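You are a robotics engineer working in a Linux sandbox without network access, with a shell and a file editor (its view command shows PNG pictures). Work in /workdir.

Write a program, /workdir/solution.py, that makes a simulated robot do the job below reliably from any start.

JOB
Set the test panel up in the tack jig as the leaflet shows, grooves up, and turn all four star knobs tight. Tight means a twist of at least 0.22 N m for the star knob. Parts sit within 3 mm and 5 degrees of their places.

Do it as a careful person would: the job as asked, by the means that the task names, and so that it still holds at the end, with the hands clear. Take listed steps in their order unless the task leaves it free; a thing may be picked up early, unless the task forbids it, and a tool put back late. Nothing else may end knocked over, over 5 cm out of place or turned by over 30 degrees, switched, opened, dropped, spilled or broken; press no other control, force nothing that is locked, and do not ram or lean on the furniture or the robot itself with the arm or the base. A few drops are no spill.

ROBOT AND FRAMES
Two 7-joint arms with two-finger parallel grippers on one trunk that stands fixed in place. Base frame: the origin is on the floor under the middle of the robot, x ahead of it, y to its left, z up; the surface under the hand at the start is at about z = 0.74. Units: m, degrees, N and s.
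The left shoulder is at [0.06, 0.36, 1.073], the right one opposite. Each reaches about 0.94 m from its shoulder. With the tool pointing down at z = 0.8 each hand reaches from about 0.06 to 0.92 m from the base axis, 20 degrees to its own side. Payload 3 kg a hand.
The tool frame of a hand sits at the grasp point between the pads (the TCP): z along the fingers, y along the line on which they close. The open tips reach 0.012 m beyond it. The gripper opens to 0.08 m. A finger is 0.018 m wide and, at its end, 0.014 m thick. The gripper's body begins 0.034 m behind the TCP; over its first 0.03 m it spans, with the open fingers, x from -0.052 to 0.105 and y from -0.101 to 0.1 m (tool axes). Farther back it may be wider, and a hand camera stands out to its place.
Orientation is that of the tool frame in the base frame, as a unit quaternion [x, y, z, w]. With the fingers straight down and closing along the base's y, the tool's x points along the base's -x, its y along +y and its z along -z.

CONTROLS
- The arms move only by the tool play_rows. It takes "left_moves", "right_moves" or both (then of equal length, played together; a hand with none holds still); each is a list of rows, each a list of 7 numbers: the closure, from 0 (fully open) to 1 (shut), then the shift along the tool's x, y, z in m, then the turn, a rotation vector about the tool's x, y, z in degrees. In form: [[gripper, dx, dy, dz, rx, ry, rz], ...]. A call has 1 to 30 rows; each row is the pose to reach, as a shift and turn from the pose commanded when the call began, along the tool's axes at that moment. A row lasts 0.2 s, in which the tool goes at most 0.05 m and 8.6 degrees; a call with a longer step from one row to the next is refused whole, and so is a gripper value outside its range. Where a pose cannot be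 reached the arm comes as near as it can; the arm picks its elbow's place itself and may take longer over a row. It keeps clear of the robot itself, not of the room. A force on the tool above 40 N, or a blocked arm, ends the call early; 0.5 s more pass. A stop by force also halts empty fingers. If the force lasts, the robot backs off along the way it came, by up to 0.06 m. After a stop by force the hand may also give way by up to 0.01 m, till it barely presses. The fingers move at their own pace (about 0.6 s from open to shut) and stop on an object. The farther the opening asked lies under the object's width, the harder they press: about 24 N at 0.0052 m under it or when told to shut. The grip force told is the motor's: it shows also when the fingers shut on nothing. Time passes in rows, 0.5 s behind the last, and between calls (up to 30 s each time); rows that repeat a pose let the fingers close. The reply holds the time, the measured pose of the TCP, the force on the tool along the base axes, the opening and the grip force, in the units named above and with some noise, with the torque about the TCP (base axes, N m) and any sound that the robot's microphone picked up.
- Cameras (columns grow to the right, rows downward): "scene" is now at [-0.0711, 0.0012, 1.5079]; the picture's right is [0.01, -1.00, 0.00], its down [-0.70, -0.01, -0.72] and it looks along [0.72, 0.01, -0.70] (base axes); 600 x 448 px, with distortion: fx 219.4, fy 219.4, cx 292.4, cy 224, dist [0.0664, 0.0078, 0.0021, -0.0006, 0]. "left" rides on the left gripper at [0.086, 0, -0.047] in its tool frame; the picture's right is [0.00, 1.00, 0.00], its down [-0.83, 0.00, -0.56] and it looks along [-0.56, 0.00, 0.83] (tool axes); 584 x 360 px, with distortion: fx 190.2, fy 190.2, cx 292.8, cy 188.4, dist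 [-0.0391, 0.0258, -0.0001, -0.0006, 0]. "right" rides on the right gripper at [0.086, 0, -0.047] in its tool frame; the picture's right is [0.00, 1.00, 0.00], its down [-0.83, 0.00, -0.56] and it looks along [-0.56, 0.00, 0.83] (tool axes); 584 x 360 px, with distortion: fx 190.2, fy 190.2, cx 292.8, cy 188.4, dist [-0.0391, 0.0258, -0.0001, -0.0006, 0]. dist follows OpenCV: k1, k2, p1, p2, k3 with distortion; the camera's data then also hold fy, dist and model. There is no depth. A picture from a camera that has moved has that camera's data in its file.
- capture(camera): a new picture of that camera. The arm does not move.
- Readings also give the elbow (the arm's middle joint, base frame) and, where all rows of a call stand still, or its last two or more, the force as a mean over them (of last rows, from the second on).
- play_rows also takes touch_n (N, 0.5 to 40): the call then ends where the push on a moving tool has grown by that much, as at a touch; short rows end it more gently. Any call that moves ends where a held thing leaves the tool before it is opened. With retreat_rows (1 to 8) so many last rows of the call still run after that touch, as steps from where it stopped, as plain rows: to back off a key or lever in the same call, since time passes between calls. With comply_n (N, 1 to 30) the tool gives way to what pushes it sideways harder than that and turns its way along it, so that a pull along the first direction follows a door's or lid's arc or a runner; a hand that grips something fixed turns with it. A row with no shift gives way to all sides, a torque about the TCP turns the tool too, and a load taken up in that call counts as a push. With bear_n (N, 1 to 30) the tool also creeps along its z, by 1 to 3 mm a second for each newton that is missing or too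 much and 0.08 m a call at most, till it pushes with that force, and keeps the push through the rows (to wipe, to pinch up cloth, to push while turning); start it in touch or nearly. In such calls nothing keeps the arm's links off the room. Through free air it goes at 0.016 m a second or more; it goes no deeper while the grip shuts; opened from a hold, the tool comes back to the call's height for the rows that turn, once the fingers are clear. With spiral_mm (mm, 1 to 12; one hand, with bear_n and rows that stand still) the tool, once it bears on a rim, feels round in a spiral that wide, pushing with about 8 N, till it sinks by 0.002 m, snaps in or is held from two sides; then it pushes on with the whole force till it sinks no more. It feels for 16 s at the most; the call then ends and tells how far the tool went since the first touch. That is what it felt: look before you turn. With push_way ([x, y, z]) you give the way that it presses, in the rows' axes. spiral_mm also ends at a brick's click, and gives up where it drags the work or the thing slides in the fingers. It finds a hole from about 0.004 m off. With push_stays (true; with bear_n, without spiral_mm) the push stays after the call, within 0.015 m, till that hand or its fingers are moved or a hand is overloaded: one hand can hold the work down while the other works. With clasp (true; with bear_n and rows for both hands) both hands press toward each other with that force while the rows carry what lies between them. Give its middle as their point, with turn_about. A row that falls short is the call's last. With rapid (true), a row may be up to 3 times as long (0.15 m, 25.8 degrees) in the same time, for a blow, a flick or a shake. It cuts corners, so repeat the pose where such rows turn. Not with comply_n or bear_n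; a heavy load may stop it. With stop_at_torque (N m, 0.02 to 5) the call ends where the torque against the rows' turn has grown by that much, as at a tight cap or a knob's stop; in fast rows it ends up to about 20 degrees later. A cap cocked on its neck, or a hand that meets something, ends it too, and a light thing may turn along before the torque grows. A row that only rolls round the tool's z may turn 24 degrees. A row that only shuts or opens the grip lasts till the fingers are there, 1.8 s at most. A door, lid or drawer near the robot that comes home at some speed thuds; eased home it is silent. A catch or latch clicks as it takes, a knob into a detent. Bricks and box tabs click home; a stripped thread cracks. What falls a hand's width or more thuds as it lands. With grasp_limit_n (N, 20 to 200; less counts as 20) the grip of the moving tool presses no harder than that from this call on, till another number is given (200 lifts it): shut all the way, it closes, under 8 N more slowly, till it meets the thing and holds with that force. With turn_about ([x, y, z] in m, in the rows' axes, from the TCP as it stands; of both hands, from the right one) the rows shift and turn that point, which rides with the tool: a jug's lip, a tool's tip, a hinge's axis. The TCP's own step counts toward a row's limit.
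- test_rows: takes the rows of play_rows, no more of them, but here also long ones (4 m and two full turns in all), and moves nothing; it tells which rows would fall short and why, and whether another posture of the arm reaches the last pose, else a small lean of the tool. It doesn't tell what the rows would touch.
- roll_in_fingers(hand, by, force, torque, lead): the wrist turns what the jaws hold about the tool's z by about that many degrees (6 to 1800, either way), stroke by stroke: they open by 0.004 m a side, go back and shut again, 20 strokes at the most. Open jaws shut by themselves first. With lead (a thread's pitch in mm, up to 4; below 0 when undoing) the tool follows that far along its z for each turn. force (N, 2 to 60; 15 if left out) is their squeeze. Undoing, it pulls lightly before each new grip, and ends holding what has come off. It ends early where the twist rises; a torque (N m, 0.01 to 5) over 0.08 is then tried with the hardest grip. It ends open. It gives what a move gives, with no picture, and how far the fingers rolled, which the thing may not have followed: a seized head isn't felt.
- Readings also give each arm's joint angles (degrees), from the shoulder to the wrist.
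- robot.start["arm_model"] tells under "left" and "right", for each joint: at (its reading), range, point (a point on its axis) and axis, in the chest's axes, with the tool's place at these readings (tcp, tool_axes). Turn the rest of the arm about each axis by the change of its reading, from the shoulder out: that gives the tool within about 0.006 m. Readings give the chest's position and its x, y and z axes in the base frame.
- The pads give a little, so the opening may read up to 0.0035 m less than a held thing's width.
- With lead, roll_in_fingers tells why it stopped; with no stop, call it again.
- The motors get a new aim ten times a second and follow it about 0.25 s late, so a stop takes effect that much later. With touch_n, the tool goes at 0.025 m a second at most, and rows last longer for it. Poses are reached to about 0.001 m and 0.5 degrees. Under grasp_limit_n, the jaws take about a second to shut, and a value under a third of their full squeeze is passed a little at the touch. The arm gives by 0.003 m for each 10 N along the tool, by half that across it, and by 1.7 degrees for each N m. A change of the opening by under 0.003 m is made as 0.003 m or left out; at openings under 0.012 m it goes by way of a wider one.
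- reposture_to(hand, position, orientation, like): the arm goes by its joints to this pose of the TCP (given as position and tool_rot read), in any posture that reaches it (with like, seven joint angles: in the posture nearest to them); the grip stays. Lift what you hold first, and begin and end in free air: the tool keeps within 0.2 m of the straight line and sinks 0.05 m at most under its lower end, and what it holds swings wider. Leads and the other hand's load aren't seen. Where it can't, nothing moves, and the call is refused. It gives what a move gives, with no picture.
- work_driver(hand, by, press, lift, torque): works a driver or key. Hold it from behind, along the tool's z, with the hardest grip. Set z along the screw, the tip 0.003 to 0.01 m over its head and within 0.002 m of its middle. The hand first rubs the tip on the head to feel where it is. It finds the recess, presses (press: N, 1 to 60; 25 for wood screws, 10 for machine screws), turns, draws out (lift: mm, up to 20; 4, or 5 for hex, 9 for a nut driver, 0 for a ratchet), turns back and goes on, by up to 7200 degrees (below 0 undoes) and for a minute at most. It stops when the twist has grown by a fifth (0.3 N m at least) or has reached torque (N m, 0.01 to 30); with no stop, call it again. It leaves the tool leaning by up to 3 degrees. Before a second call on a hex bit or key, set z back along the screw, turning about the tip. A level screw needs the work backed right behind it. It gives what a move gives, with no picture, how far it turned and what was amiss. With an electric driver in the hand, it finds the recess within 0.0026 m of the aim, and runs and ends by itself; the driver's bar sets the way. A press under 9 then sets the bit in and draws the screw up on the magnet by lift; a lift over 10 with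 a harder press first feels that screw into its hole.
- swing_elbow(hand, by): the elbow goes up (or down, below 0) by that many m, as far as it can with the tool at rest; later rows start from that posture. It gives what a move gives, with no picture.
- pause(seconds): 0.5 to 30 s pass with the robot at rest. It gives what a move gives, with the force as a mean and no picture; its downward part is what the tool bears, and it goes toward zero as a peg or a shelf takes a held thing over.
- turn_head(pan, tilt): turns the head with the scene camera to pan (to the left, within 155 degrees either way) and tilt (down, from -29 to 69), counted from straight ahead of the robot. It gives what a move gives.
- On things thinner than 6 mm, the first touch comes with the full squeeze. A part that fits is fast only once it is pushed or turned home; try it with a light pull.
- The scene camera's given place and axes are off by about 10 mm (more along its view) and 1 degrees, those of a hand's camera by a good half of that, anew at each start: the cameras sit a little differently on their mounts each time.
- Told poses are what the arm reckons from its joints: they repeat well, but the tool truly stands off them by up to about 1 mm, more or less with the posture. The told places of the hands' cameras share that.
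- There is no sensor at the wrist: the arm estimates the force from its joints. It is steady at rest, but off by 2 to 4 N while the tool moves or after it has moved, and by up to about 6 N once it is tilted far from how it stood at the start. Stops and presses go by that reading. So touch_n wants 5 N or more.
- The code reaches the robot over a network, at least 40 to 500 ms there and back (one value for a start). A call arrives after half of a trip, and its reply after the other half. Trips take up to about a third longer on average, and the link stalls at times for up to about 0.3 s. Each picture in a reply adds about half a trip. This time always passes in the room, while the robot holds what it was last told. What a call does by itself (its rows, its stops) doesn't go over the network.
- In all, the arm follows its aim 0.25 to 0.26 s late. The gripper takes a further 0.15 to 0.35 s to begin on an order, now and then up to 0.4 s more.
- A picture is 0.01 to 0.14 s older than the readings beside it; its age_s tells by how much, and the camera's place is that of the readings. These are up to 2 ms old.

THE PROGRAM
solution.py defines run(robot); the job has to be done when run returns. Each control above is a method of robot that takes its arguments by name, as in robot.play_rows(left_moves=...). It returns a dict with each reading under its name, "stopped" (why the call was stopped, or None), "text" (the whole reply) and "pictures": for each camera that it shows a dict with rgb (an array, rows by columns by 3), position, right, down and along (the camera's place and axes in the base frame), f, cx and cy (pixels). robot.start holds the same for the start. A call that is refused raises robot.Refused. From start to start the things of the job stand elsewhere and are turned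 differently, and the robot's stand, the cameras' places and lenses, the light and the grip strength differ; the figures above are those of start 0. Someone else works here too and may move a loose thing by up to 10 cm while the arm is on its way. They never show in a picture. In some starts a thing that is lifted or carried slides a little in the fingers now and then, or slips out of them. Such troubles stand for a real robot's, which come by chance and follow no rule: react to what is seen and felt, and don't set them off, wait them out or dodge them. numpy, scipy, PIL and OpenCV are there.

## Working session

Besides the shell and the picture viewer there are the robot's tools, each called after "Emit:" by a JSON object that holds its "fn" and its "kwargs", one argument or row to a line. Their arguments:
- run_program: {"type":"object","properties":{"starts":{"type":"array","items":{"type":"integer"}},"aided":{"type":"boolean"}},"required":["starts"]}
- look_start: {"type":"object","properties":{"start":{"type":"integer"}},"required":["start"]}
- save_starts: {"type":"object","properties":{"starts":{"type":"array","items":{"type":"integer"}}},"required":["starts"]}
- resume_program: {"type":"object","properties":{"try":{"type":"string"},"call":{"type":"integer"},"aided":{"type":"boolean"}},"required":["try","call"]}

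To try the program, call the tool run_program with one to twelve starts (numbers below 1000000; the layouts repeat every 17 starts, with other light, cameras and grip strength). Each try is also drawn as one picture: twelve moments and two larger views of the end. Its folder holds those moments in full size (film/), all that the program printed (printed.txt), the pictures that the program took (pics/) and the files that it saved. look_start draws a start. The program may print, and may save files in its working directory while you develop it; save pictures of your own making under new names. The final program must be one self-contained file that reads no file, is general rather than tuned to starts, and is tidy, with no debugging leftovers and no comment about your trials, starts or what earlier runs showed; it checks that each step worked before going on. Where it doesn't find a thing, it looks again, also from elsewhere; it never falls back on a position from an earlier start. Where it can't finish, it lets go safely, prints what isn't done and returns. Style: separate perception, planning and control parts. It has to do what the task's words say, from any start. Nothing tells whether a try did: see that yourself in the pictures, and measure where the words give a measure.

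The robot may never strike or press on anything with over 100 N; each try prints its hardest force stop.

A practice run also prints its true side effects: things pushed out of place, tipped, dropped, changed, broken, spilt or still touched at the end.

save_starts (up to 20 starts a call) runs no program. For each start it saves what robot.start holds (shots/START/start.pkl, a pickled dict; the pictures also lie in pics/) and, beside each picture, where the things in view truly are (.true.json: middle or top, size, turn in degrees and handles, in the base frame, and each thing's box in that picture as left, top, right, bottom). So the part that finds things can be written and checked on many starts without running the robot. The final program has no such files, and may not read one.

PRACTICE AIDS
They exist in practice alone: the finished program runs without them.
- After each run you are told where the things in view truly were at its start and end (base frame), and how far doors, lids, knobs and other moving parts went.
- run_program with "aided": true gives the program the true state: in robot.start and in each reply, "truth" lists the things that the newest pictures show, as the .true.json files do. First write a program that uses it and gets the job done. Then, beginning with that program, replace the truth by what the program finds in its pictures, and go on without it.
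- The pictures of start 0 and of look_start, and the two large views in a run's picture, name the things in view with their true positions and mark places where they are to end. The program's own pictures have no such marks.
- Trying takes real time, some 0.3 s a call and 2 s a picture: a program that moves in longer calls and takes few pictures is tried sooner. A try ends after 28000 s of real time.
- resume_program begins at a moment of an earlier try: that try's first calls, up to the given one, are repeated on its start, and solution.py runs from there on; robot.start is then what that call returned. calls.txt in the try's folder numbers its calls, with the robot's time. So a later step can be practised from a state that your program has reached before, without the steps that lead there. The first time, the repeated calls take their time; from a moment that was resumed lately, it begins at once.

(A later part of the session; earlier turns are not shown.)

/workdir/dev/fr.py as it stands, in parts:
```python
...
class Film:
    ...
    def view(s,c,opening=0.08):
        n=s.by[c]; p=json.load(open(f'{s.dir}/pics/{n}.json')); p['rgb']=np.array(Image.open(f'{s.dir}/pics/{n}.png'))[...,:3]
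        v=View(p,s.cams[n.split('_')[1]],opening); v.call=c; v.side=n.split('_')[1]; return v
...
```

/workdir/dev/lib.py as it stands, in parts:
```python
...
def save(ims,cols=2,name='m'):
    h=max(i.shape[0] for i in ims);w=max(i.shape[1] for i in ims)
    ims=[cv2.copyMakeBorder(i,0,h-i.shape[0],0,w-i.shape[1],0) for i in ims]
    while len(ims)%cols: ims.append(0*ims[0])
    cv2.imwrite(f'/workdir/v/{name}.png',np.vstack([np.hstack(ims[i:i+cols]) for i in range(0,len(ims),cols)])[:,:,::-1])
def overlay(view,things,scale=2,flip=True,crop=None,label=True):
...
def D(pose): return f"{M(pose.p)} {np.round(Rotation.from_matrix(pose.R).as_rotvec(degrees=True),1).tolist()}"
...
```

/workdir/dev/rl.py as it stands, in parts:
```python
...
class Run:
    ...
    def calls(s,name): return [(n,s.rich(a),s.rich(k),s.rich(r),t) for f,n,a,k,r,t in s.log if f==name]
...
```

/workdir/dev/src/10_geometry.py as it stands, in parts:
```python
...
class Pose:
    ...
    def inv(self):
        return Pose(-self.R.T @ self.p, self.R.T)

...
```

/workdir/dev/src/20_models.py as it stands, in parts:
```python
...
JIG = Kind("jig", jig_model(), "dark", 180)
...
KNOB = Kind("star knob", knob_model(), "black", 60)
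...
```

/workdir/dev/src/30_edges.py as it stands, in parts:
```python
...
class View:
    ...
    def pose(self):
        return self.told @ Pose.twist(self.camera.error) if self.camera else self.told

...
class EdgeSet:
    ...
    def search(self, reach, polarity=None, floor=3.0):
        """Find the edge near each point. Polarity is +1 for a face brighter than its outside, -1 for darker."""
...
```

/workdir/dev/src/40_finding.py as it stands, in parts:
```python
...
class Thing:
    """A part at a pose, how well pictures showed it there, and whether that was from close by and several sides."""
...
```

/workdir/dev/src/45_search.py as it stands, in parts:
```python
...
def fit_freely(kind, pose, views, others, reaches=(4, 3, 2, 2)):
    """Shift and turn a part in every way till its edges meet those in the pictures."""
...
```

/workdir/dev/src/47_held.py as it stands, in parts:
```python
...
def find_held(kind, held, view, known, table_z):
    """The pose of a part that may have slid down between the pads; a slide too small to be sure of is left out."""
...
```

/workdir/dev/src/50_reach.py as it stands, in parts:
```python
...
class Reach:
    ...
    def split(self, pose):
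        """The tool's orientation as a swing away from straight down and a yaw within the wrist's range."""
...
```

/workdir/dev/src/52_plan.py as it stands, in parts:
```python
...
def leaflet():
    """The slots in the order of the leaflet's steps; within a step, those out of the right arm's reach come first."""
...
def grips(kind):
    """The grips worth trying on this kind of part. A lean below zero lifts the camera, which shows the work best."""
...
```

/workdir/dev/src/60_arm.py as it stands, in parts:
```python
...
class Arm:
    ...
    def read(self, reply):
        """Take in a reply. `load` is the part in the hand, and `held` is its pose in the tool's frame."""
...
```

View /workdir/v/m.png

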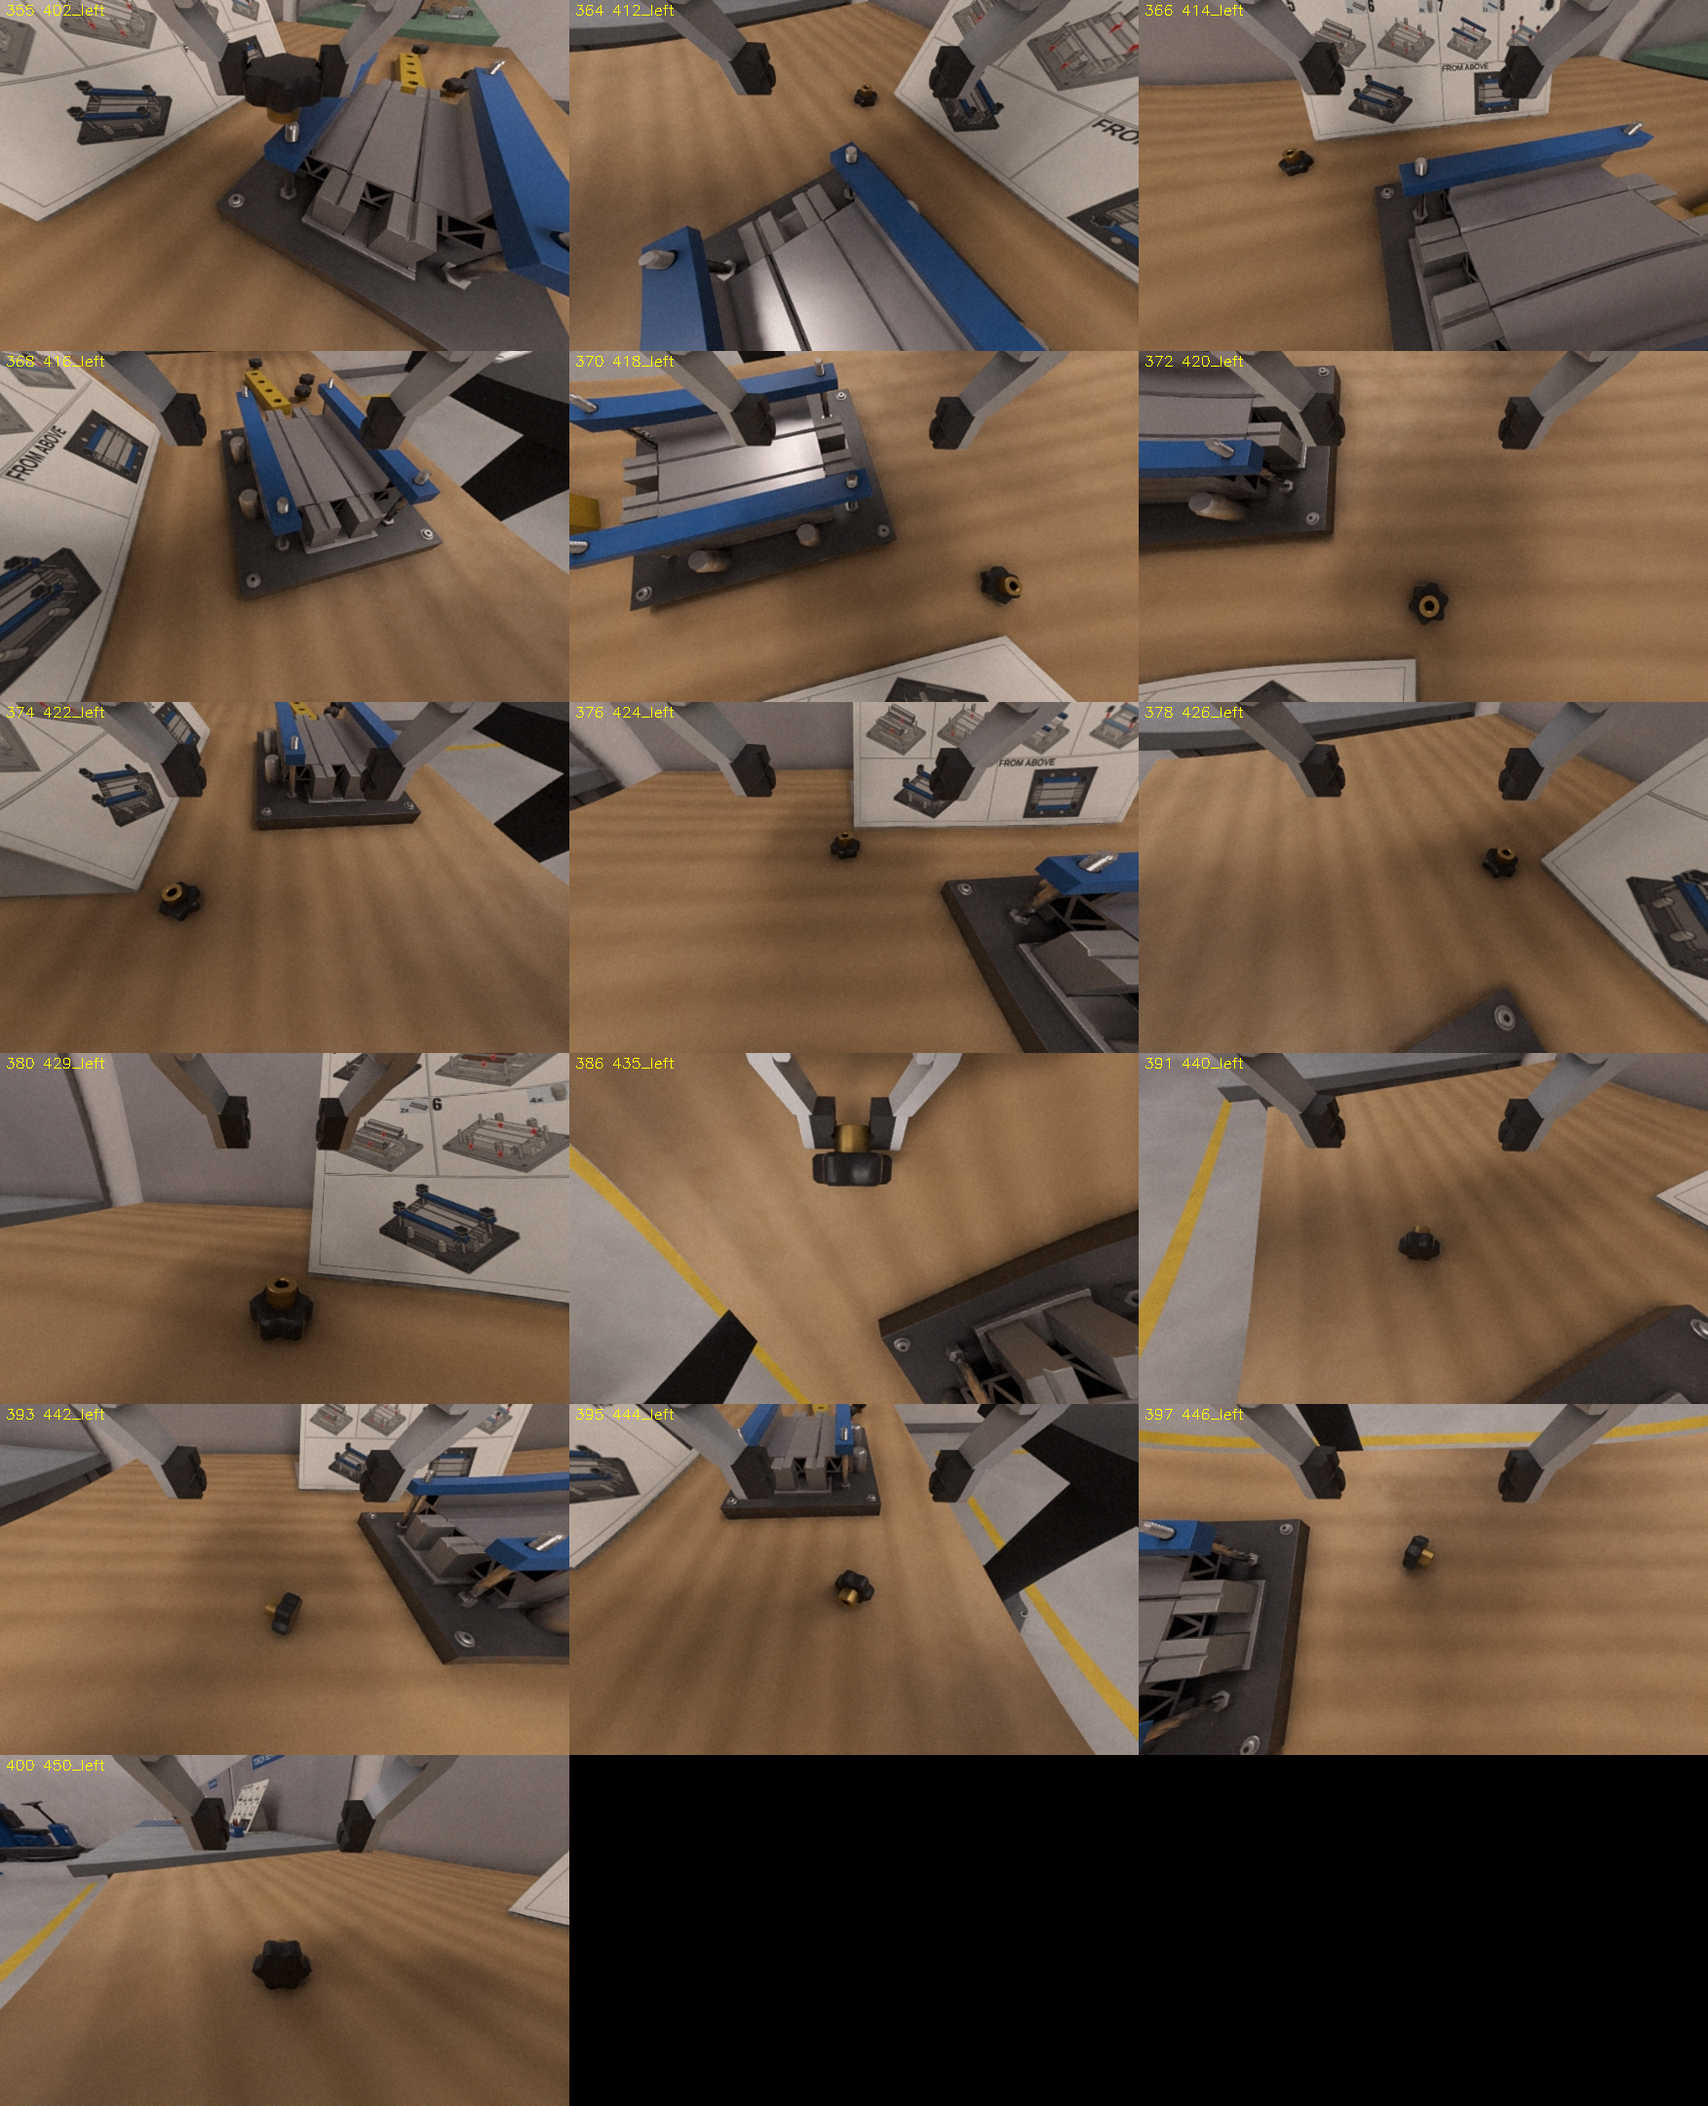

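```bash
cd /workdir/runs; grep -h "bear_n': 18" 03[0789]*/trace.txt | sed -E 's/.*play_rows (left|right) n=([0-9]+).*push_way.: \[([^,]{1,6})[^]]*\]\} p=(\[[^]]*\]) F=(\[[^]]*\]).*j=(\[[^]]*\]) stop=(.{0,20}).*/\1 \2 \3 \4 \5 \6 \7/' | sort | head -100
```

```text
left 10 -0.001 [626.2, 363.5, 767.8] [6.5, -0.6, 17.1] [2, 34, -2, 122, 3, 24, -4] None []
left 10 -0.002 [605.0, 306.4, 766.2] [3.0, 0.3, 16.1] [8, 32, -2, 126, 3, 22, 3] None []
left 10 -0.003 [614.5, 323.4, 767.6] [7.8, 1.1, 18.1] [6, 33, -2, 124, 3, 22, 1] None []
left 10 -0.003 [620.2, 340.9, 767.4] [3.8, -3.6, 17.0] [6, 33, -4, 123, 5, 23, -2] None []
left 10 -1.799 [613.2, 324.1, 766.6] [6.4, 0.0, 17.9] [6, 33, -2, 125, 2, 22, 1] None []
left 10 -2.799 [602.9, 307.4, 767.3] [2.6, 0.1, 18.3] [5, 32, 1, 126, -1, 21, 6] None []
left 10 0.0 [606.1, 307.4, 766.9] [7.2, -0.1, 15.9] [7, 32, -1, 126, 2, 22, 4] None []
left 10 0.0 [609.5, 306.0, 766.9] [4.4, -2.4, 17.1] [-26, 38, 29, 123, -39, 28, -154] None []
left 10 0.0 [620.2, 340.1, 767.2] [2.0, 0.1, 18.5] [6, 33, -3, 123, 4, 23, -2] None []
left 10 0.0 [626.8, 363.8, 766.6] [5.8, 0.1, 20.2] [3, 34, -3, 122, 4, 24, -4] None []
left 10 0.0019 [616.4, 378.0, 766.7] [5.0, 0.1, 19.5] [-31, 37, 26, 122, -36, 27, -162] None []
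left 10 0.0019 [617.1, 377.0, 767.1] [6.5, -0.5, 17.1] [-31, 37, 27, 122, -36, 28, -162] None []
left 10 0.0020 [618.0, 339.5, 767.1] [1.2, -0.4, 18.8] [2, 33, 0, 124, 0, 23, 2] None []
left 10 0.0040 [611.2, 306.8, 767.1] [5.4, -1.3, 16.4] [-25, 37, 28, 123, -37, 28, -155] None []
left 12 -0.698 [907.6, 422.6, 777.4] [8.6, 0.5, 17.6] [-3, 72, -7, 62, -49, 4, -118] None []
left 13 -0.403 [844.5, 326.9, 793.1] [5.6, 0.4, 19.9] [-13, 58, 18, 81, -45, 22, -139] None []
left 13 -0.408 [843.1, 329.0, 793.0] [8.8, 0.9, 16.8] [-15, 59, 21, 81, -50, 24, -136] None []
left 15 -0.408 [841.7, 334.0, 792.1] [2.3, -0.3, 18.3] [-14, 58, 18, 82, -41, 20, -149] None []
left 15 -0.408 [844.1, 334.5, 792.7] [7.0, 0.1, 17.2] [-15, 59, 20, 81, -44, 21, -147] None []
left 15 0.4056 [828.3, 344.6, 792.9] [8.3, -0.4, 17.9] [-6, 53, 8, 89, 2, 14, -17] None []
left 15 0.4092 [828.8, 347.7, 792.5] [5.6, -0.8, 17.4] [-5, 53, 6, 89, 5, 14, -19] None []
left 15 0.4110 [826.6, 347.9, 792.8] [1.0, -1.0, 19.6] [-4, 53, 6, 89, 5, 14, -19] None []
left 16 -0.400 [836.6, 301.8, 793.1] [6.1, 2.1, 19.7] [-10, 57, 16, 83, -43, 21, -140] None []
left 16 -0.404 [847.9, 351.9, 792.5] [7.1, 2.5, 17.0] [-12, 58, 15, 79, -44, 24, -132] None []
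left 16 -0.406 [834.1, 345.7, 792.2] [4.7, 0.3, 19.9] [-18, 58, 21, 85, -44, 19, -152] None []
left 16 -0.406 [834.4, 347.8, 792.7] [6.0, -1.3, 18.3] [-17, 57, 20, 85, -41, 18, -154] None []
left 16 -0.407 [837.0, 302.2, 792.5] [8.7, -0.2, 16.9] [-10, 57, 16, 83, -43, 21, -140] None []
left 16 -0.408 [837.7, 311.1, 792.4] [7.4, -2.0, 17.6] [-20, 60, 26, 83, -39, 20, -171] None []
left 16 -0.408 [847.2, 350.7, 792.5] [10.8, 2.3, 17.7] [-10, 58, 13, 80, -41, 23, -134] None []
left 16 0.4042 [833.0, 334.3, 792.4] [6.3, -2.3, 17.8] [-4, 54, 7, 87, 3, 15, -18] None []
left 16 0.4081 [832.7, 334.7, 792.7] [8.7, -0.1, 16.7] [-5, 54, 8, 88, 2, 14, -18] None []
left 16 0.4097 [832.1, 334.3, 791.1] [8.2, -0.1, 17.4] [-4, 54, 7, 88, 3, 14, -18] None []
left 17 -0.404 [824.4, 313.8, 792.8] [6.7, -4.5, 17.3] [-22, 58, 27, 87, -43, 19, -167] None []
left 17 -0.499 [833.5, 347.5, 793.1] [3.9, 2.3, 18.6] [-6, 54, 5, 86, -50, 14, -122] None []
left 17 -0.499 [836.6, 331.5, 792.8] [9.5, -0.9, 17.8] [-4, 55, 5, 85, -48, 13, -124] None []
left 17 -0.501 [836.1, 331.6, 793.4] [6.5, 0.6, 17.2] [-5, 55, 6, 86, -49, 13, -124] None []
left 17 -0.503 [836.9, 331.5, 792.8] [6.3, 0.2, 17.7] [-5, 55, 6, 85, -48, 14, -125] None []
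left 17 0.4053 [836.2, 393.5, 792.9] [7.5, -2.8, 18.0] [-8, 55, 7, 86, 6, 16, -23] None []
left 17 0.4073 [836.3, 390.7, 792.3] [8.0, -3.9, 16.7] [-9, 55, 8, 86, 3, 15, -21] None []
left 17 0.4996 [834.0, 394.2, 792.7] [6.2, -0.8, 18.3] [-13, 55, 12, 90, 6, 6, -26] None []
left 18 -0.575 [842.3, 372.4, 793.6] [9.3, 1.0, 19.1] [-1, 56, -4, 85, -51, 7, -115] None []
left 18 0.4030 [822.4, 407.5, 792.7] [5.5, -4.5, 19.1] [-16, 54, 14, 89, 3, 16, -31] None []
left 18 0.4047 [820.3, 407.5, 793.2] [8.5, -2.4, 17.6] [-14, 53, 12, 90, 6, 16, -33] None []
left 19 0.4974 [820.8, 413.0, 792.9] [5.0, -3.1, 17.3] [-21, 55, 20, 92, 5, 9, -38] None []
left 19 0.4992 [820.3, 410.1, 792.5] [5.1, -2.6, 17.4] [-21, 54, 19, 92, 6, 9, -40] None []
left 19 0.5008 [823.0, 409.1, 793.2] [7.4, -0.2, 17.7] [-21, 55, 20, 92, 5, 9, -39] None []
left 20 -0.502 [837.7, 373.7, 792.1] [6.9, 3.2, 17.8] [-6, 55, 4, 85, -48, 14, -122] None []
left 22 -0.570 [831.2, 295.7, 793.8] [7.4, 0.8, 18.6] [0, 55, 0, 87, -54, 3, -123] None []
left 22 -0.573 [835.3, 297.8, 792.4] [9.1, 2.8, 19.2] [-4, 56, 5, 86, -53, 3, -131] None []
left 22 -0.573 [835.5, 306.1, 793.0] [6.6, 0.3, 18.3] [-3, 56, 3, 87, -48, 1, -135] None []
left 22 -0.574 [829.6, 292.6, 793.7] [7.4, 0.2, 17.0] [1, 55, -1, 88, -54, 2, -123] None []
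left 23 -0.575 [834.4, 296.3, 793.0] [9.4, -1.2, 18.1] [-4, 56, 5, 86, -54, 3, -130] None []
left 23 -0.577 [834.8, 304.4, 793.4] [8.7, 0.9, 17.3] [-4, 56, 4, 87, -50, 2, -133] None []
left 26 -0.501 [831.4, 455.4, 792.2] [1.6, 3.0, 18.7] [-11, 55, 3, 85, -45, 14, -123] None []
left 26 -0.502 [833.8, 452.7, 793.8] [6.2, 1.6, 17.7] [-12, 55, 3, 85, -45, 14, -124] None []
left 9 -0.001 [623.4, 305.6, 767.3] [5.9, 0.7, 16.1] [-28, 40, 30, 120, -40, 30, -153] None []
right 13 -0.403 [830.9, -275.3, 767.0] [7.3, -0.2, 17.3] [-8, 60, 16, 82, -42, 18, -147] None []
right 13 -0.403 [832.3, -275.8, 766.7] [8.9, -1.8, 17.8] [-8, 60, 16, 82, -42, 18, -146] None []
right 15 -0.402 [838.2, -309.3, 766.7] [6.9, -1.0, 16.9] [-16, 62, 21, 81, -38, 18, -165] None []
right 15 -0.405 [885.9, -282.9, 766.5] [-0.2, 1.5, 1.8] [-7, 70, 18, 62, -36, 28, -153] stopped in row 6 (ri
right 15 -0.406 [836.0, -311.1, 766.6] [5.7, 0.9, 17.8] [-16, 62, 22, 82, -39, 17, -164] None []
right 15 -0.408 [834.9, -301.5, 767.1] [5.5, 1.1, 18.2] [-16, 62, 22, 82, -40, 18, -163] None []
right 15 -0.408 [837.0, -298.3, 767.8] [9.7, 2.9, 18.1] [-14, 62, 21, 82, -38, 17, -165] None []
right 15 -0.408 [838.0, -300.4, 767.5] [7.8, 1.6, 17.8] [-16, 62, 23, 81, -40, 18, -164] None []
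right 15 -0.408 [838.8, -310.2, 766.7] [6.0, 1.3, 18.3] [-15, 62, 21, 81, -38, 17, -165] None []
right 15 -0.408 [853.4, -251.3, 766.7] [7.1, -0.6, 16.0] [-5, 64, 16, 74, -41, 23, -144] None []
right 16 -0.403 [855.3, -251.8, 766.5] [7.3, 1.3, 18.1] [-5, 64, 16, 73, -40, 22, -145] None []
right 16 -0.406 [831.0, -267.7, 766.5] [2.2, 1.4, 17.3] [-12, 61, 20, 82, -42, 18, -156] None []
right 17 -0.502 [830.4, -241.0, 767.0] [6.9, 2.9, 16.6] [-10, 62, 19, 83, -46, 9, -156] None []
right 17 -0.502 [830.5, -239.2, 766.8] [6.4, 2.1, 17.2] [-10, 62, 18, 83, -45, 8, -156] None []
right 20 -0.405 [832.2, -263.1, 766.1] [7.6, 3.3, 18.0] [-8, 60, 17, 82, -40, 17, -152] None []
right 20 -0.406 [836.3, -294.9, 766.7] [6.5, 0.9, 17.9] [-14, 61, 20, 82, -40, 17, -160] None []
right 20 -0.407 [915.9, -241.5, 767.4] [-0.6, 2.4, 3.5] [-1, 84, 24, 37, -32, 38, -168] stopped in row 6 (ri
right 21 -0.498 [830.6, -237.3, 766.3] [4.4, -0.7, 16.9] [0, 59, 7, 82, -50, 12, -128] None []
right 21 -0.500 [831.3, -239.5, 767.3] [8.6, -1.2, 18.1] [0, 59, 7, 82, -49, 11, -129] None []
right 21 -0.570 [839.7, -260.1, 767.0] [6.2, -0.7, 18.7] [-4, 62, 9, 82, -47, 1, -145] None []
right 21 -0.571 [843.0, -306.3, 767.0] [7.4, 0.8, 17.9] [-9, 62, 10, 82, -52, 2, -142] None []
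right 21 -0.574 [834.4, -248.4, 767.1] [8.4, 0.2, 17.3] [0, 61, 5, 83, -51, 1, -134] None []
right 21 -0.575 [837.0, -260.1, 767.0] [0.8, -2.1, 20.8] [-5, 62, 9, 83, -50, 1, -143] None []
right 22 -0.498 [832.1, -277.6, 766.8] [7.9, 1.5, 17.2] [-12, 61, 18, 84, -50, 9, -150] None []
right 22 -0.501 [831.6, -278.8, 767.0] [4.7, 2.9, 17.3] [-10, 60, 15, 85, -45, 8, -153] None []
right 22 -0.573 [841.5, -292.1, 766.1] [0.7, -0.4, 17.4] [1, 60, 0, 81, -59, 8, -112] None []
right 22 -0.576 [840.5, -290.4, 767.0] [8.5, -2.5, 17.7] [1, 60, 0, 81, -60, 8, -111] None []
right 22 -0.577 [837.9, -261.0, 767.3] [4.9, 1.5, 16.7] [-4, 61, 8, 83, -45, 0, -146] None []
right 23 -0.405 [913.1, -244.7, 767.3] [3.3, 2.8, 2.7] [-3, 81, 24, 42, -34, 36, -166] stopped in row 8 (ri
right 24 -0.407 [836.9, -293.1, 766.9] [8.8, 0.8, 19.8] [-12, 61, 19, 81, -41, 18, -156] None []
right 24 -0.499 [830.6, -229.6, 767.0] [6.6, -1.3, 17.9] [3, 59, 5, 82, -49, 12, -125] None []
right 24 -0.500 [829.3, -228.5, 767.0] [9.3, -0.9, 18.6] [3, 59, 5, 82, -48, 12, -126] None []
right 24 -0.502 [838.8, -307.7, 767.5] [8.8, 1.5, 18.1] [-11, 61, 14, 84, -43, 8, -152] None []
right 24 -0.573 [841.8, -335.5, 767.0] [7.3, -2.0, 18.9] [-14, 62, 13, 83, -52, 2, -146] None []
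right 25 -0.404 [836.1, -369.1, 766.8] [8.2, -2.7, 17.3] [-13, 59, 13, 82, -38, 17, -146] None []
right 25 -0.405 [832.3, -369.0, 766.9] [1.0, -2.4, 19.3] [-13, 59, 13, 84, -40, 17, -145] None []
right 25 -0.407 [833.6, -369.3, 767.4] [4.4, -1.3, 17.7] [-12, 59, 12, 83, -38, 17, -146] None []
right 26 -0.497 [841.6, -304.1, 766.7] [3.6, 0.8, 17.7] [-14, 62, 19, 82, -49, 10, -151] None []
right 26 -0.502 [843.8, -302.4, 766.9] [7.8, 1.0, 17.1] [-12, 62, 16, 82, -44, 9, -153] None []
right 27 -0.573 [836.4, -302.3, 766.6] [8.9, -2.2, 17.1] [4, 59, -5, 83, -54, 5, -114] None []
right 28 -0.572 [838.3, -303.9, 767.3] [6.1, -4.5, 17.0] [4, 59, -5, 83, -53, 5, -115] None []
right 30 -0.500 [827.2, -318.8, 767.6] [4.2, 0.5, 17.2] [-11, 59, 13, 86, -47, 7, -146] None []
right 30 -0.500 [829.0, -320.1, 767.4] [9.4, 2.4, 17.2] [-11, 59, 12, 86, -45, 6, -148] None []
```

```bash
cd /workdir/dev; sed -n 345,364p ../runs/040_start102/calls.txt | tr '\n' ';'; echo; cat > t_k9.py <<'EOF'
from fr import *
ims=[]
for run in ('040_start102','040_start100'):
    f=Film(run); jig=f.jig_for['left']
    rolls=[int(l.split()[0]) for l in open(f.dir+'/calls.txt') if 'roll_in' in l]
    firsts=[r for r in rolls if any(r-4<=c<r for c in f.caps)][:3]
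    for r in firsts:
        c=max(c for c in f.caps if c<r); v=f.view(c,0.034); jig=f.jig_for[v.side]
        S=leaflet(); known=[Thing(JIG,jig)]+[Thing(s.kind,jig@s.place) for s in S[:15]]
        g=min(grips(KNOB),key=lambda g:abs((v.tool@g.tool.inv()).tilt))
        held=find_held(KNOB,g.tool.inv(),v,known,jig.p[2]-.02)
        t=Thing(KNOB,v.tool@held); free=fit_freely(KNOB,t.pose,[v],[k.body for k in known])
        print(run,c,v.side,D(jig.inv()@t.pose),'slide',D(held@g.tool),'free',D(t.pose.inv()@free))
        ims.append(overlay(v,[t,known[0]],4,crop=(212,10,372,170),label=False))
save(ims,3)
EOF
python t_k9.py
```

```text
345 800.8 s play_rows;346 802.4 s play_rows;347 809.1 s play_rows;348 809.2 s capture;349 811.4 s play_rows;350 813.2 s play_rows;351 814.5 s play_rows;352 815.5 s play_rows;353 817.3 s play_rows;354 819.2 s play_rows;355 819.3 s capture;356 820.6 s play_rows;357 822.4 s play_rows;358 845.9 s roll_in_fingers;359 847.0 s play_rows;360 848.6 s play_rows;361 850.6 s play_rows;362 852.2 s play_rows;363 857.3 s play_rows;364 857.4 s capture;
040_start102 355 left [66.0, 103.5, 81.8] [-0.1, 0.0, -59.7] slide [0.0, 0.0, 0.0] [0.0, 0.0, 0.0] free [0.3, -0.1, 0.2] [-1.1, 0.9, -0.8]
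040_start102 439 left [62.4, 101.6, 80.1] [-0.1, 0.1, -59.9] slide [-0.0, 0.0, 3.0] [0.0, 0.0, 0.0] free [-0.4, 0.3, 0.5] [0.2, 1.5, 0.6]
040_start102 469 right [-61.3, 100.4, 86.4] [-0.1, -0.0, 59.8] slide [0.0, 0.0, 0.0] [0.0, 0.0, 0.0] free [-0.1, 0.2, -0.3] [0.5, 1.5, 0.6]
040_start100 352 left [62.2, 99.9, 88.2] [0.1, -0.0, -60.1] slide [-0.0, 0.0, 0.0] [0.0, 0.0, 0.0] free [0.6, 0.5, -1.1] [0.8, 1.1, 0.1]
040_start100 373 right [-62.2, 99.7, 87.4] [0.1, 0.0, 60.0] slide [0.0, 0.0, 0.0] [0.0, 0.0, 0.0] free [0.6, 0.2, 0.3] [0.7, 0.4, 1.9]
040_start100 393 right [61.5, -99.9, 84.5] [-0.1, -0.1, 0.1] slide [0.0, 0.0, 0.0] [0.0, 0.0, 0.0] free [-0.4, -0.1, 2.0] [-0.6, 0.6, 0.3]
```

View /workdir/v/m.png

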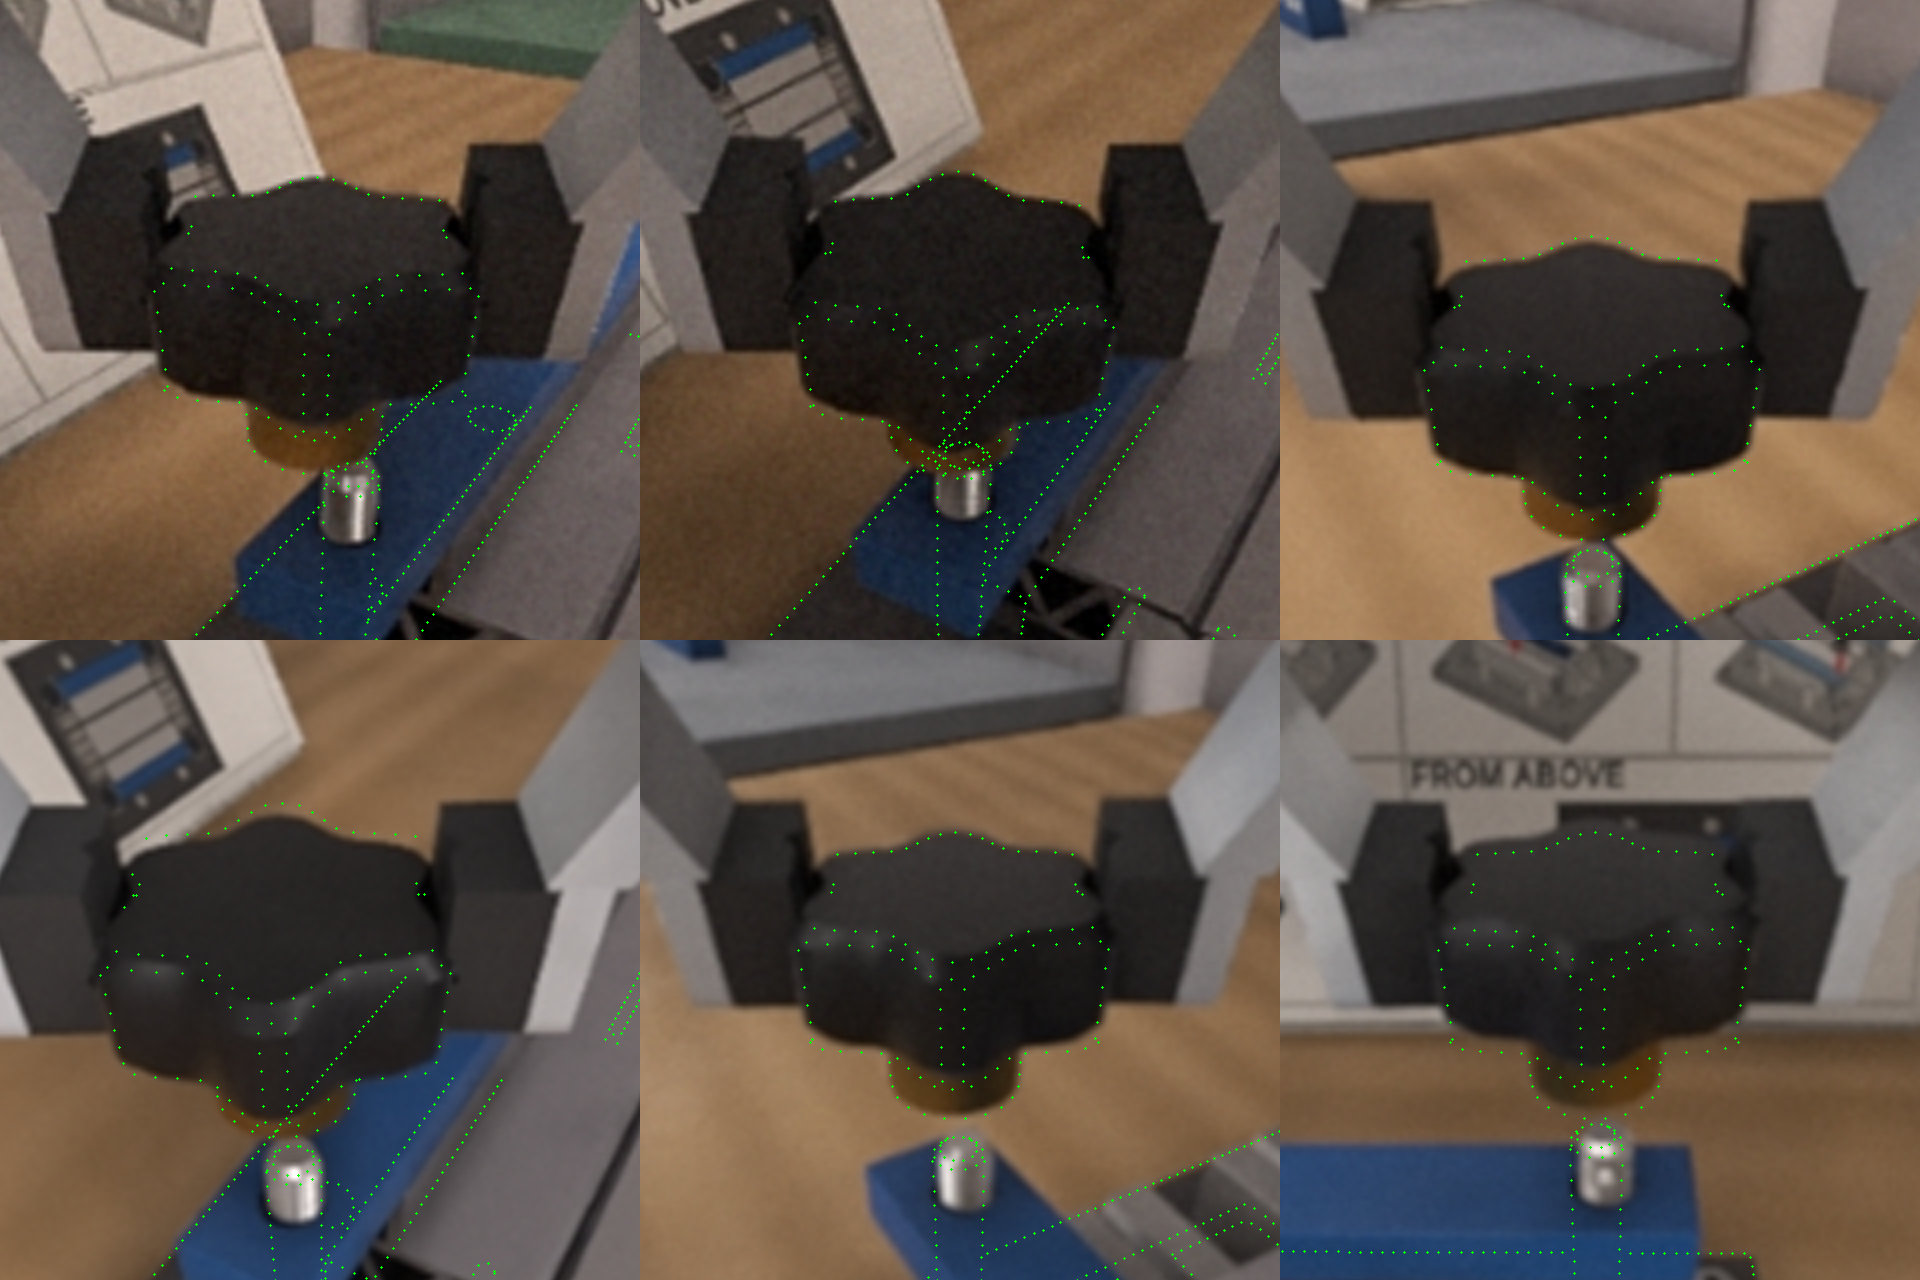

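```bash
cd /workdir/runs; python - <<'EOF'
import glob,re,ast
import numpy as np
first=[]; 
for f in sorted(glob.glob('03[0789]_*/notes.txt')+glob.glob('03[1-6]_*/notes.txt')):
    L=open(f).read().split('\n'); i=0
    for i,l in enumerate(L):
        if 'FIT the' in l and 'knob' in l:
            blk=[]
            for m in L[i+1:]:
                if 'FIT ' in m or 'MOVE' in m or 'SETBACK' in m or 'sits' in m: 
                    if 'SETBACK' in m: blk.append(m)
                    break
                blk.append(m)
            lows=[b for b in blk if ' lower ' in b]
            if lows:
                z=ast.literal_eval(re.search(r'lower (\[.*?\])',lows[0]).group(1))
                first.append((l.split()[3]+l.split()[4],*z))
            if len(lows)>1 or any('came off' in b for b in blk):
                print(f,l); print('\n'.join('    '+b[:150] for b in blk if 'roll' not in b or 'noth' in b))
import collections
for k in sorted({r[0] for r in first}):
    z=np.array([r[3] for r in first if r[0]==k]); print(k,len(z),np.percentile(z,[0,5,25,50,75,95,100]).round(1))
EOF
```

```text
030_start52/notes.txt [428] FIT the near right star knob right 0.0 [0.0, 0.0, 25.0] lean 0 t=1366
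    [430]  sight 0.74 [1.0, -0.3, -0.0] [0.0, 0.0, -0.8] true [157.2, 555.3, 87.3] yaw -25.2 tilt 0
    [436]   slide 9.0
    [436]  held [-0.1, 0.0, 9.0] [0.0, 0.0, 0.0] true [123.8, 204.7, -8.4] yaw 29.3 tilt 0 open 0.0334
    [438]   lower [0.2, -2.1, 2.9] [-3.2  2.6 -2.3]
    [441]   felt 4.4
    [443]   slide 3.0
    [443]  held [-0.0, 0.0, 3.0] [0.0, 0.0, 0.0] true [127.9, 198.3, -9.2] yaw 29.0 tilt 0 open 0.0334
    [445]   lower [0.7, -0.1, 0.3] [-1.   0.4 -1. ]
    [446]   roll 150 the grip shut on nothing [0.0, 1.0, -3.6]
    [450] SETBACK the star knob came off its stud
032_start53/notes.txt [777] FIT the far right star knob right 0.7 [-0.5, 0.0, 26.1] lean -8 t=2245
    [779]  sight 0.63 [0.0, 0.4, -0.0] [0.0, 0.0, 0.3] true [117.0, 456.3, 86.2] yaw 24.4 tilt 0
    [785]   DROP star knob [815.6, -49.9, 868.8] 0.0334
    [785]   SHORT regripped [-0.1, 0.0, -0.1] 0
    [787]   slide 10.0
    [787]  held [1.4, 0.0, 9.9] [0.0, 0.0, 0.0] true [0.7, 200.0, -7.0] yaw 28.8 tilt 0 open 0.0333
    [789]   lower [0.1, -0.3, 1.6] [ 1.5  4.  -1. ]
    [792]   felt 2.5
    [794]   slide -2.0
    [794]  held [0.0, 0.0, 0.0] [0.0, 0.0, 0.0] true [1.0, 194.2, -13.2] yaw 29.3 tilt 0 open 0.0333
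    [796]   lower [-0.0, -0.2, 0.8] [ 2.2  3.5 -2.6]
    [797]   roll 60 the grip shut on nothing [-0.4, 0.6, 4.1]
    [801] SETBACK the star knob came off its stud
037_start62/notes.txt [420] FIT the far left star knob left 0.2 [0.0, 0.0, 25.0] lean 0 t=995
    [423]  sight 0.7 [0.3, -0.2, -0.0] [0.0, 0.0, 0.2] true [38.4, -54.7, 0.7] yaw 11.3 tilt 0
    [430]   slide 0.0
    [430]  held [0.0, 0.0, 0.0] [0.0, 0.0, 0.0] true [-179.8, -311.9, -102.9] yaw 14.3 tilt 0 open 0.0336
    [432]   lower [-0.7, -1.4, 1.5] [-1.  -1.2  2.1]
    [435]   felt 4.6
    [437]   slide -2.0
    [437]  held [0.0, 0.0, 0.0] [0.0, 0.0, 0.0] true [-185.2, -316.1, -99.7] yaw 14.1 tilt 0 open 0.0336
    [439]   lower [-0.5, -2.3, -1.1] [ 0.2 -1.4  2.1]
    [445]   pull 0.1 [0.5 0.4 2.1] 0.0336
037_start62/notes.txt [449] FIT the near left star knob left 0.2 [0.0, 0.0, 25.0] lean 0 t=1182
    [451]  sight 0.68 [1.0, 0.0, -0.0] [0.0, 0.0, 0.6] true [-1.1, 0.0, 0.7] yaw 29.4 tilt 0
    [457]   slide -2.0
    [457]  held [0.0, 0.0, 0.0] [0.0, 0.0, 0.0] true [0.2, -0.6, 1.4] yaw 29.4 tilt 0 open 0.0339
    [459]   lower [-0.4, -2.2, -0.9] [-0.4 -4.  -0.7]
    [460]   roll 170 the grip shut on nothing [-0.2, 4.4, 0.9]
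    [464] SETBACK the star knob came off its stud
037_start66/notes.txt [374] FIT the near left star knob right 0.6 [-0.5, 0.0, 26.1] lean -8 t=992
    [377]  sight 0.68 [0.7, -0.5, -0.0] [0.0, 0.0, -0.0] true [141.1, 326.7, 86.2] yaw 25.0 tilt 0
    [383]   slide 3.5
    [383]  held [0.5, 0.0, 3.5] [0.0, 0.0, 0.0] true [123.1, 0.9, -12.2] yaw 27.8 tilt 0 open 0.0336
    [385]   lower [-0.3, -0.4, 1.5] [-1.  -0.7 -1.5]
    [388]   felt 2.8
    [390]   slide -2.0
    [390]  held [0.0, 0.0, 0.0] [0.0, 0.0, 0.0] true [125.8, -2.2, -12.2] yaw 27.8 tilt 0 open 0.0336
    [392]   lower [-0.0, -1.1, -1.2] [-1.9 -5.2  0.2]
    [398]   pull -0.2 [-1.8 -0.5 -0.5] 0.0336
037_start66/notes.txt [423] FIT the near right star knob right 0.0 [0.0, 0.0, 25.0] lean 0 t=1335
    [425]  sight 0.7 [0.6, 0.3, -0.0] [0.0, 0.0, 0.7] true [144.6, 408.2, 86.2] yaw 13.2 tilt 0
    [431]   slide 1.0
    [431]  held [0.0, 0.0, 0.0] [0.0, 0.0, 0.0] true [121.3, 200.5, -15.8] yaw 27.7 tilt 0 open 0.0336
    [433]   lower [-0.2, -0.3, 5.0] [-3.2 -3.2 -1.7]
    [436]   felt 4.3
    [438]   slide -2.0
    [438]  held [0.0, 0.0, 0.0] [0.0, 0.0, 0.0] true [126.3, 198.4, -12.0] yaw 27.7 tilt 0 open 0.0336
    [440]   lower [-0.2, -0.8, 0.4] [-1.6 -2.6 -0.6]
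    [446]   pull 0.1 [-2.  -0.6 -0.2] 0.0336
037_start69/notes.txt [355] FIT the near left star knob left 0.4 [-0.5, 0.0, 26.1] lean -8 t=952
    [357]  sight 0.78 [0.9, -0.4, -0.0] [0.0, 0.0, -0.2] true [169.8, 330.9, 86.1] yaw -23.2 tilt 0
    [363]   slide -0.5
    [363]  held [0.0, 0.0, 0.0] [0.0, 0.0, 0.0] true [124.9, 0.5, -18.1] yaw 29.1 tilt 0 open 0.0339
    [365]   lower [-0.2, 0.7, 2.6] [-0.6 -0.3 -0.4]
    [368]   felt 0.3
    [370]   slide -0.5
    [370]  held [0.0, 0.0, 0.0] [0.0, 0.0, 0.0] true [119.8, -2.4, -14.8] yaw 29.1 tilt 0 open 0.0339
    [372]   lower [-0.1, -0.5, 2.3] [-0.1  0.9  0.2]
    [374]   slide -0.5
    [374]  held [0.0, 0.0, 0.0] [0.0, 0.0, 0.0] true [123.8, -0.8, -14.2] yaw 29.1 tilt 0 open 0.0339
    [376]   lower [1.1, -0.3, -1.2] [ 3.  -0.6  0.2]
    [382]   pull 0.2 [-4.6  1.2 -0.5] 0.0338
037_start71/notes.txt [464] FIT the near left star knob right 0.5 [-0.5, 0.0, 26.1] lean -8 t=1213
    [467]  sight 0.74 [0.2, 0.1, -0.0] [0.0, 0.0, 0.1] true [193.2, 540.9, 86.3] yaw -15.5 tilt 0
    [474]   slide 1.0
    [474]  held [0.0, 0.0, 0.0] [0.0, 0.0, 0.0] true [123.7, 0.8, -15.3] yaw 28.9 tilt 0 open 0.0338
    [476]   lower [-0.3, 0.7, 1.9] [-1.3 -0.6  1.2]
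    [479]   felt 2.9
    [481]   slide -2.0
    [481]  held [0.0, 0.0, 0.0] [0.0, 0.0, 0.0] true [127.3, -1.1, -12.9] yaw 28.9 tilt 0 open 0.0338
    [483]   lower [-0.2, -0.8, -1.0] [-1.8  0.1  0.3]
    [489]   pull 0.3 [-3.1 -0.3  0.5] 0.0337
039_start88/notes.txt [466] FIT the near right star knob right 0.0 [0.0, 0.0, 25.0] lean 0 t=1398
    [468]  sight 0.67 [0.5, 0.4, -0.0] [0.0, 0.0, -1.0] true [140.4, 440.2, 86.9] yaw 23.0 tilt 0
    [474]   slide 1.5
    [474]  held [0.0, 0.0, 0.0] [0.0, 0.0, 0.0] true [122.3, 200.0, -20.0] yaw 30.0 tilt 0 open 0.034
    [476]   lower [0.3, 0.4, 2.7] [-0.5  0.2  0.9]
    [479]   felt 3.6
    [481]   slide -2.0
    [481]  held [0.0, 0.0, 0.0] [0.0, 0.0, 0.0] true [126.9, 197.7, -13.2] yaw -29.5 tilt 0 open 0.034
    [483]   lower [0.4, -0.9, -1.0] [-0.2 -0.1  1.3]
    [489]   pull 0.1 [-1.3  0.   0.2] 0.034
farleft 44 [-1.2 -0.9 -0.4 -0.1  0.2  1.1  1.5]
farright 43 [-2.1 -0.6 -0.   0.2  0.4  1.1  1.6]
nearleft 43 [-1.8 -0.9 -0.3  0.   0.4  1.5  2.6]
nearright 43 [-1.1 -0.5 -0.2  0.1  0.5  2.5  5. ]
```

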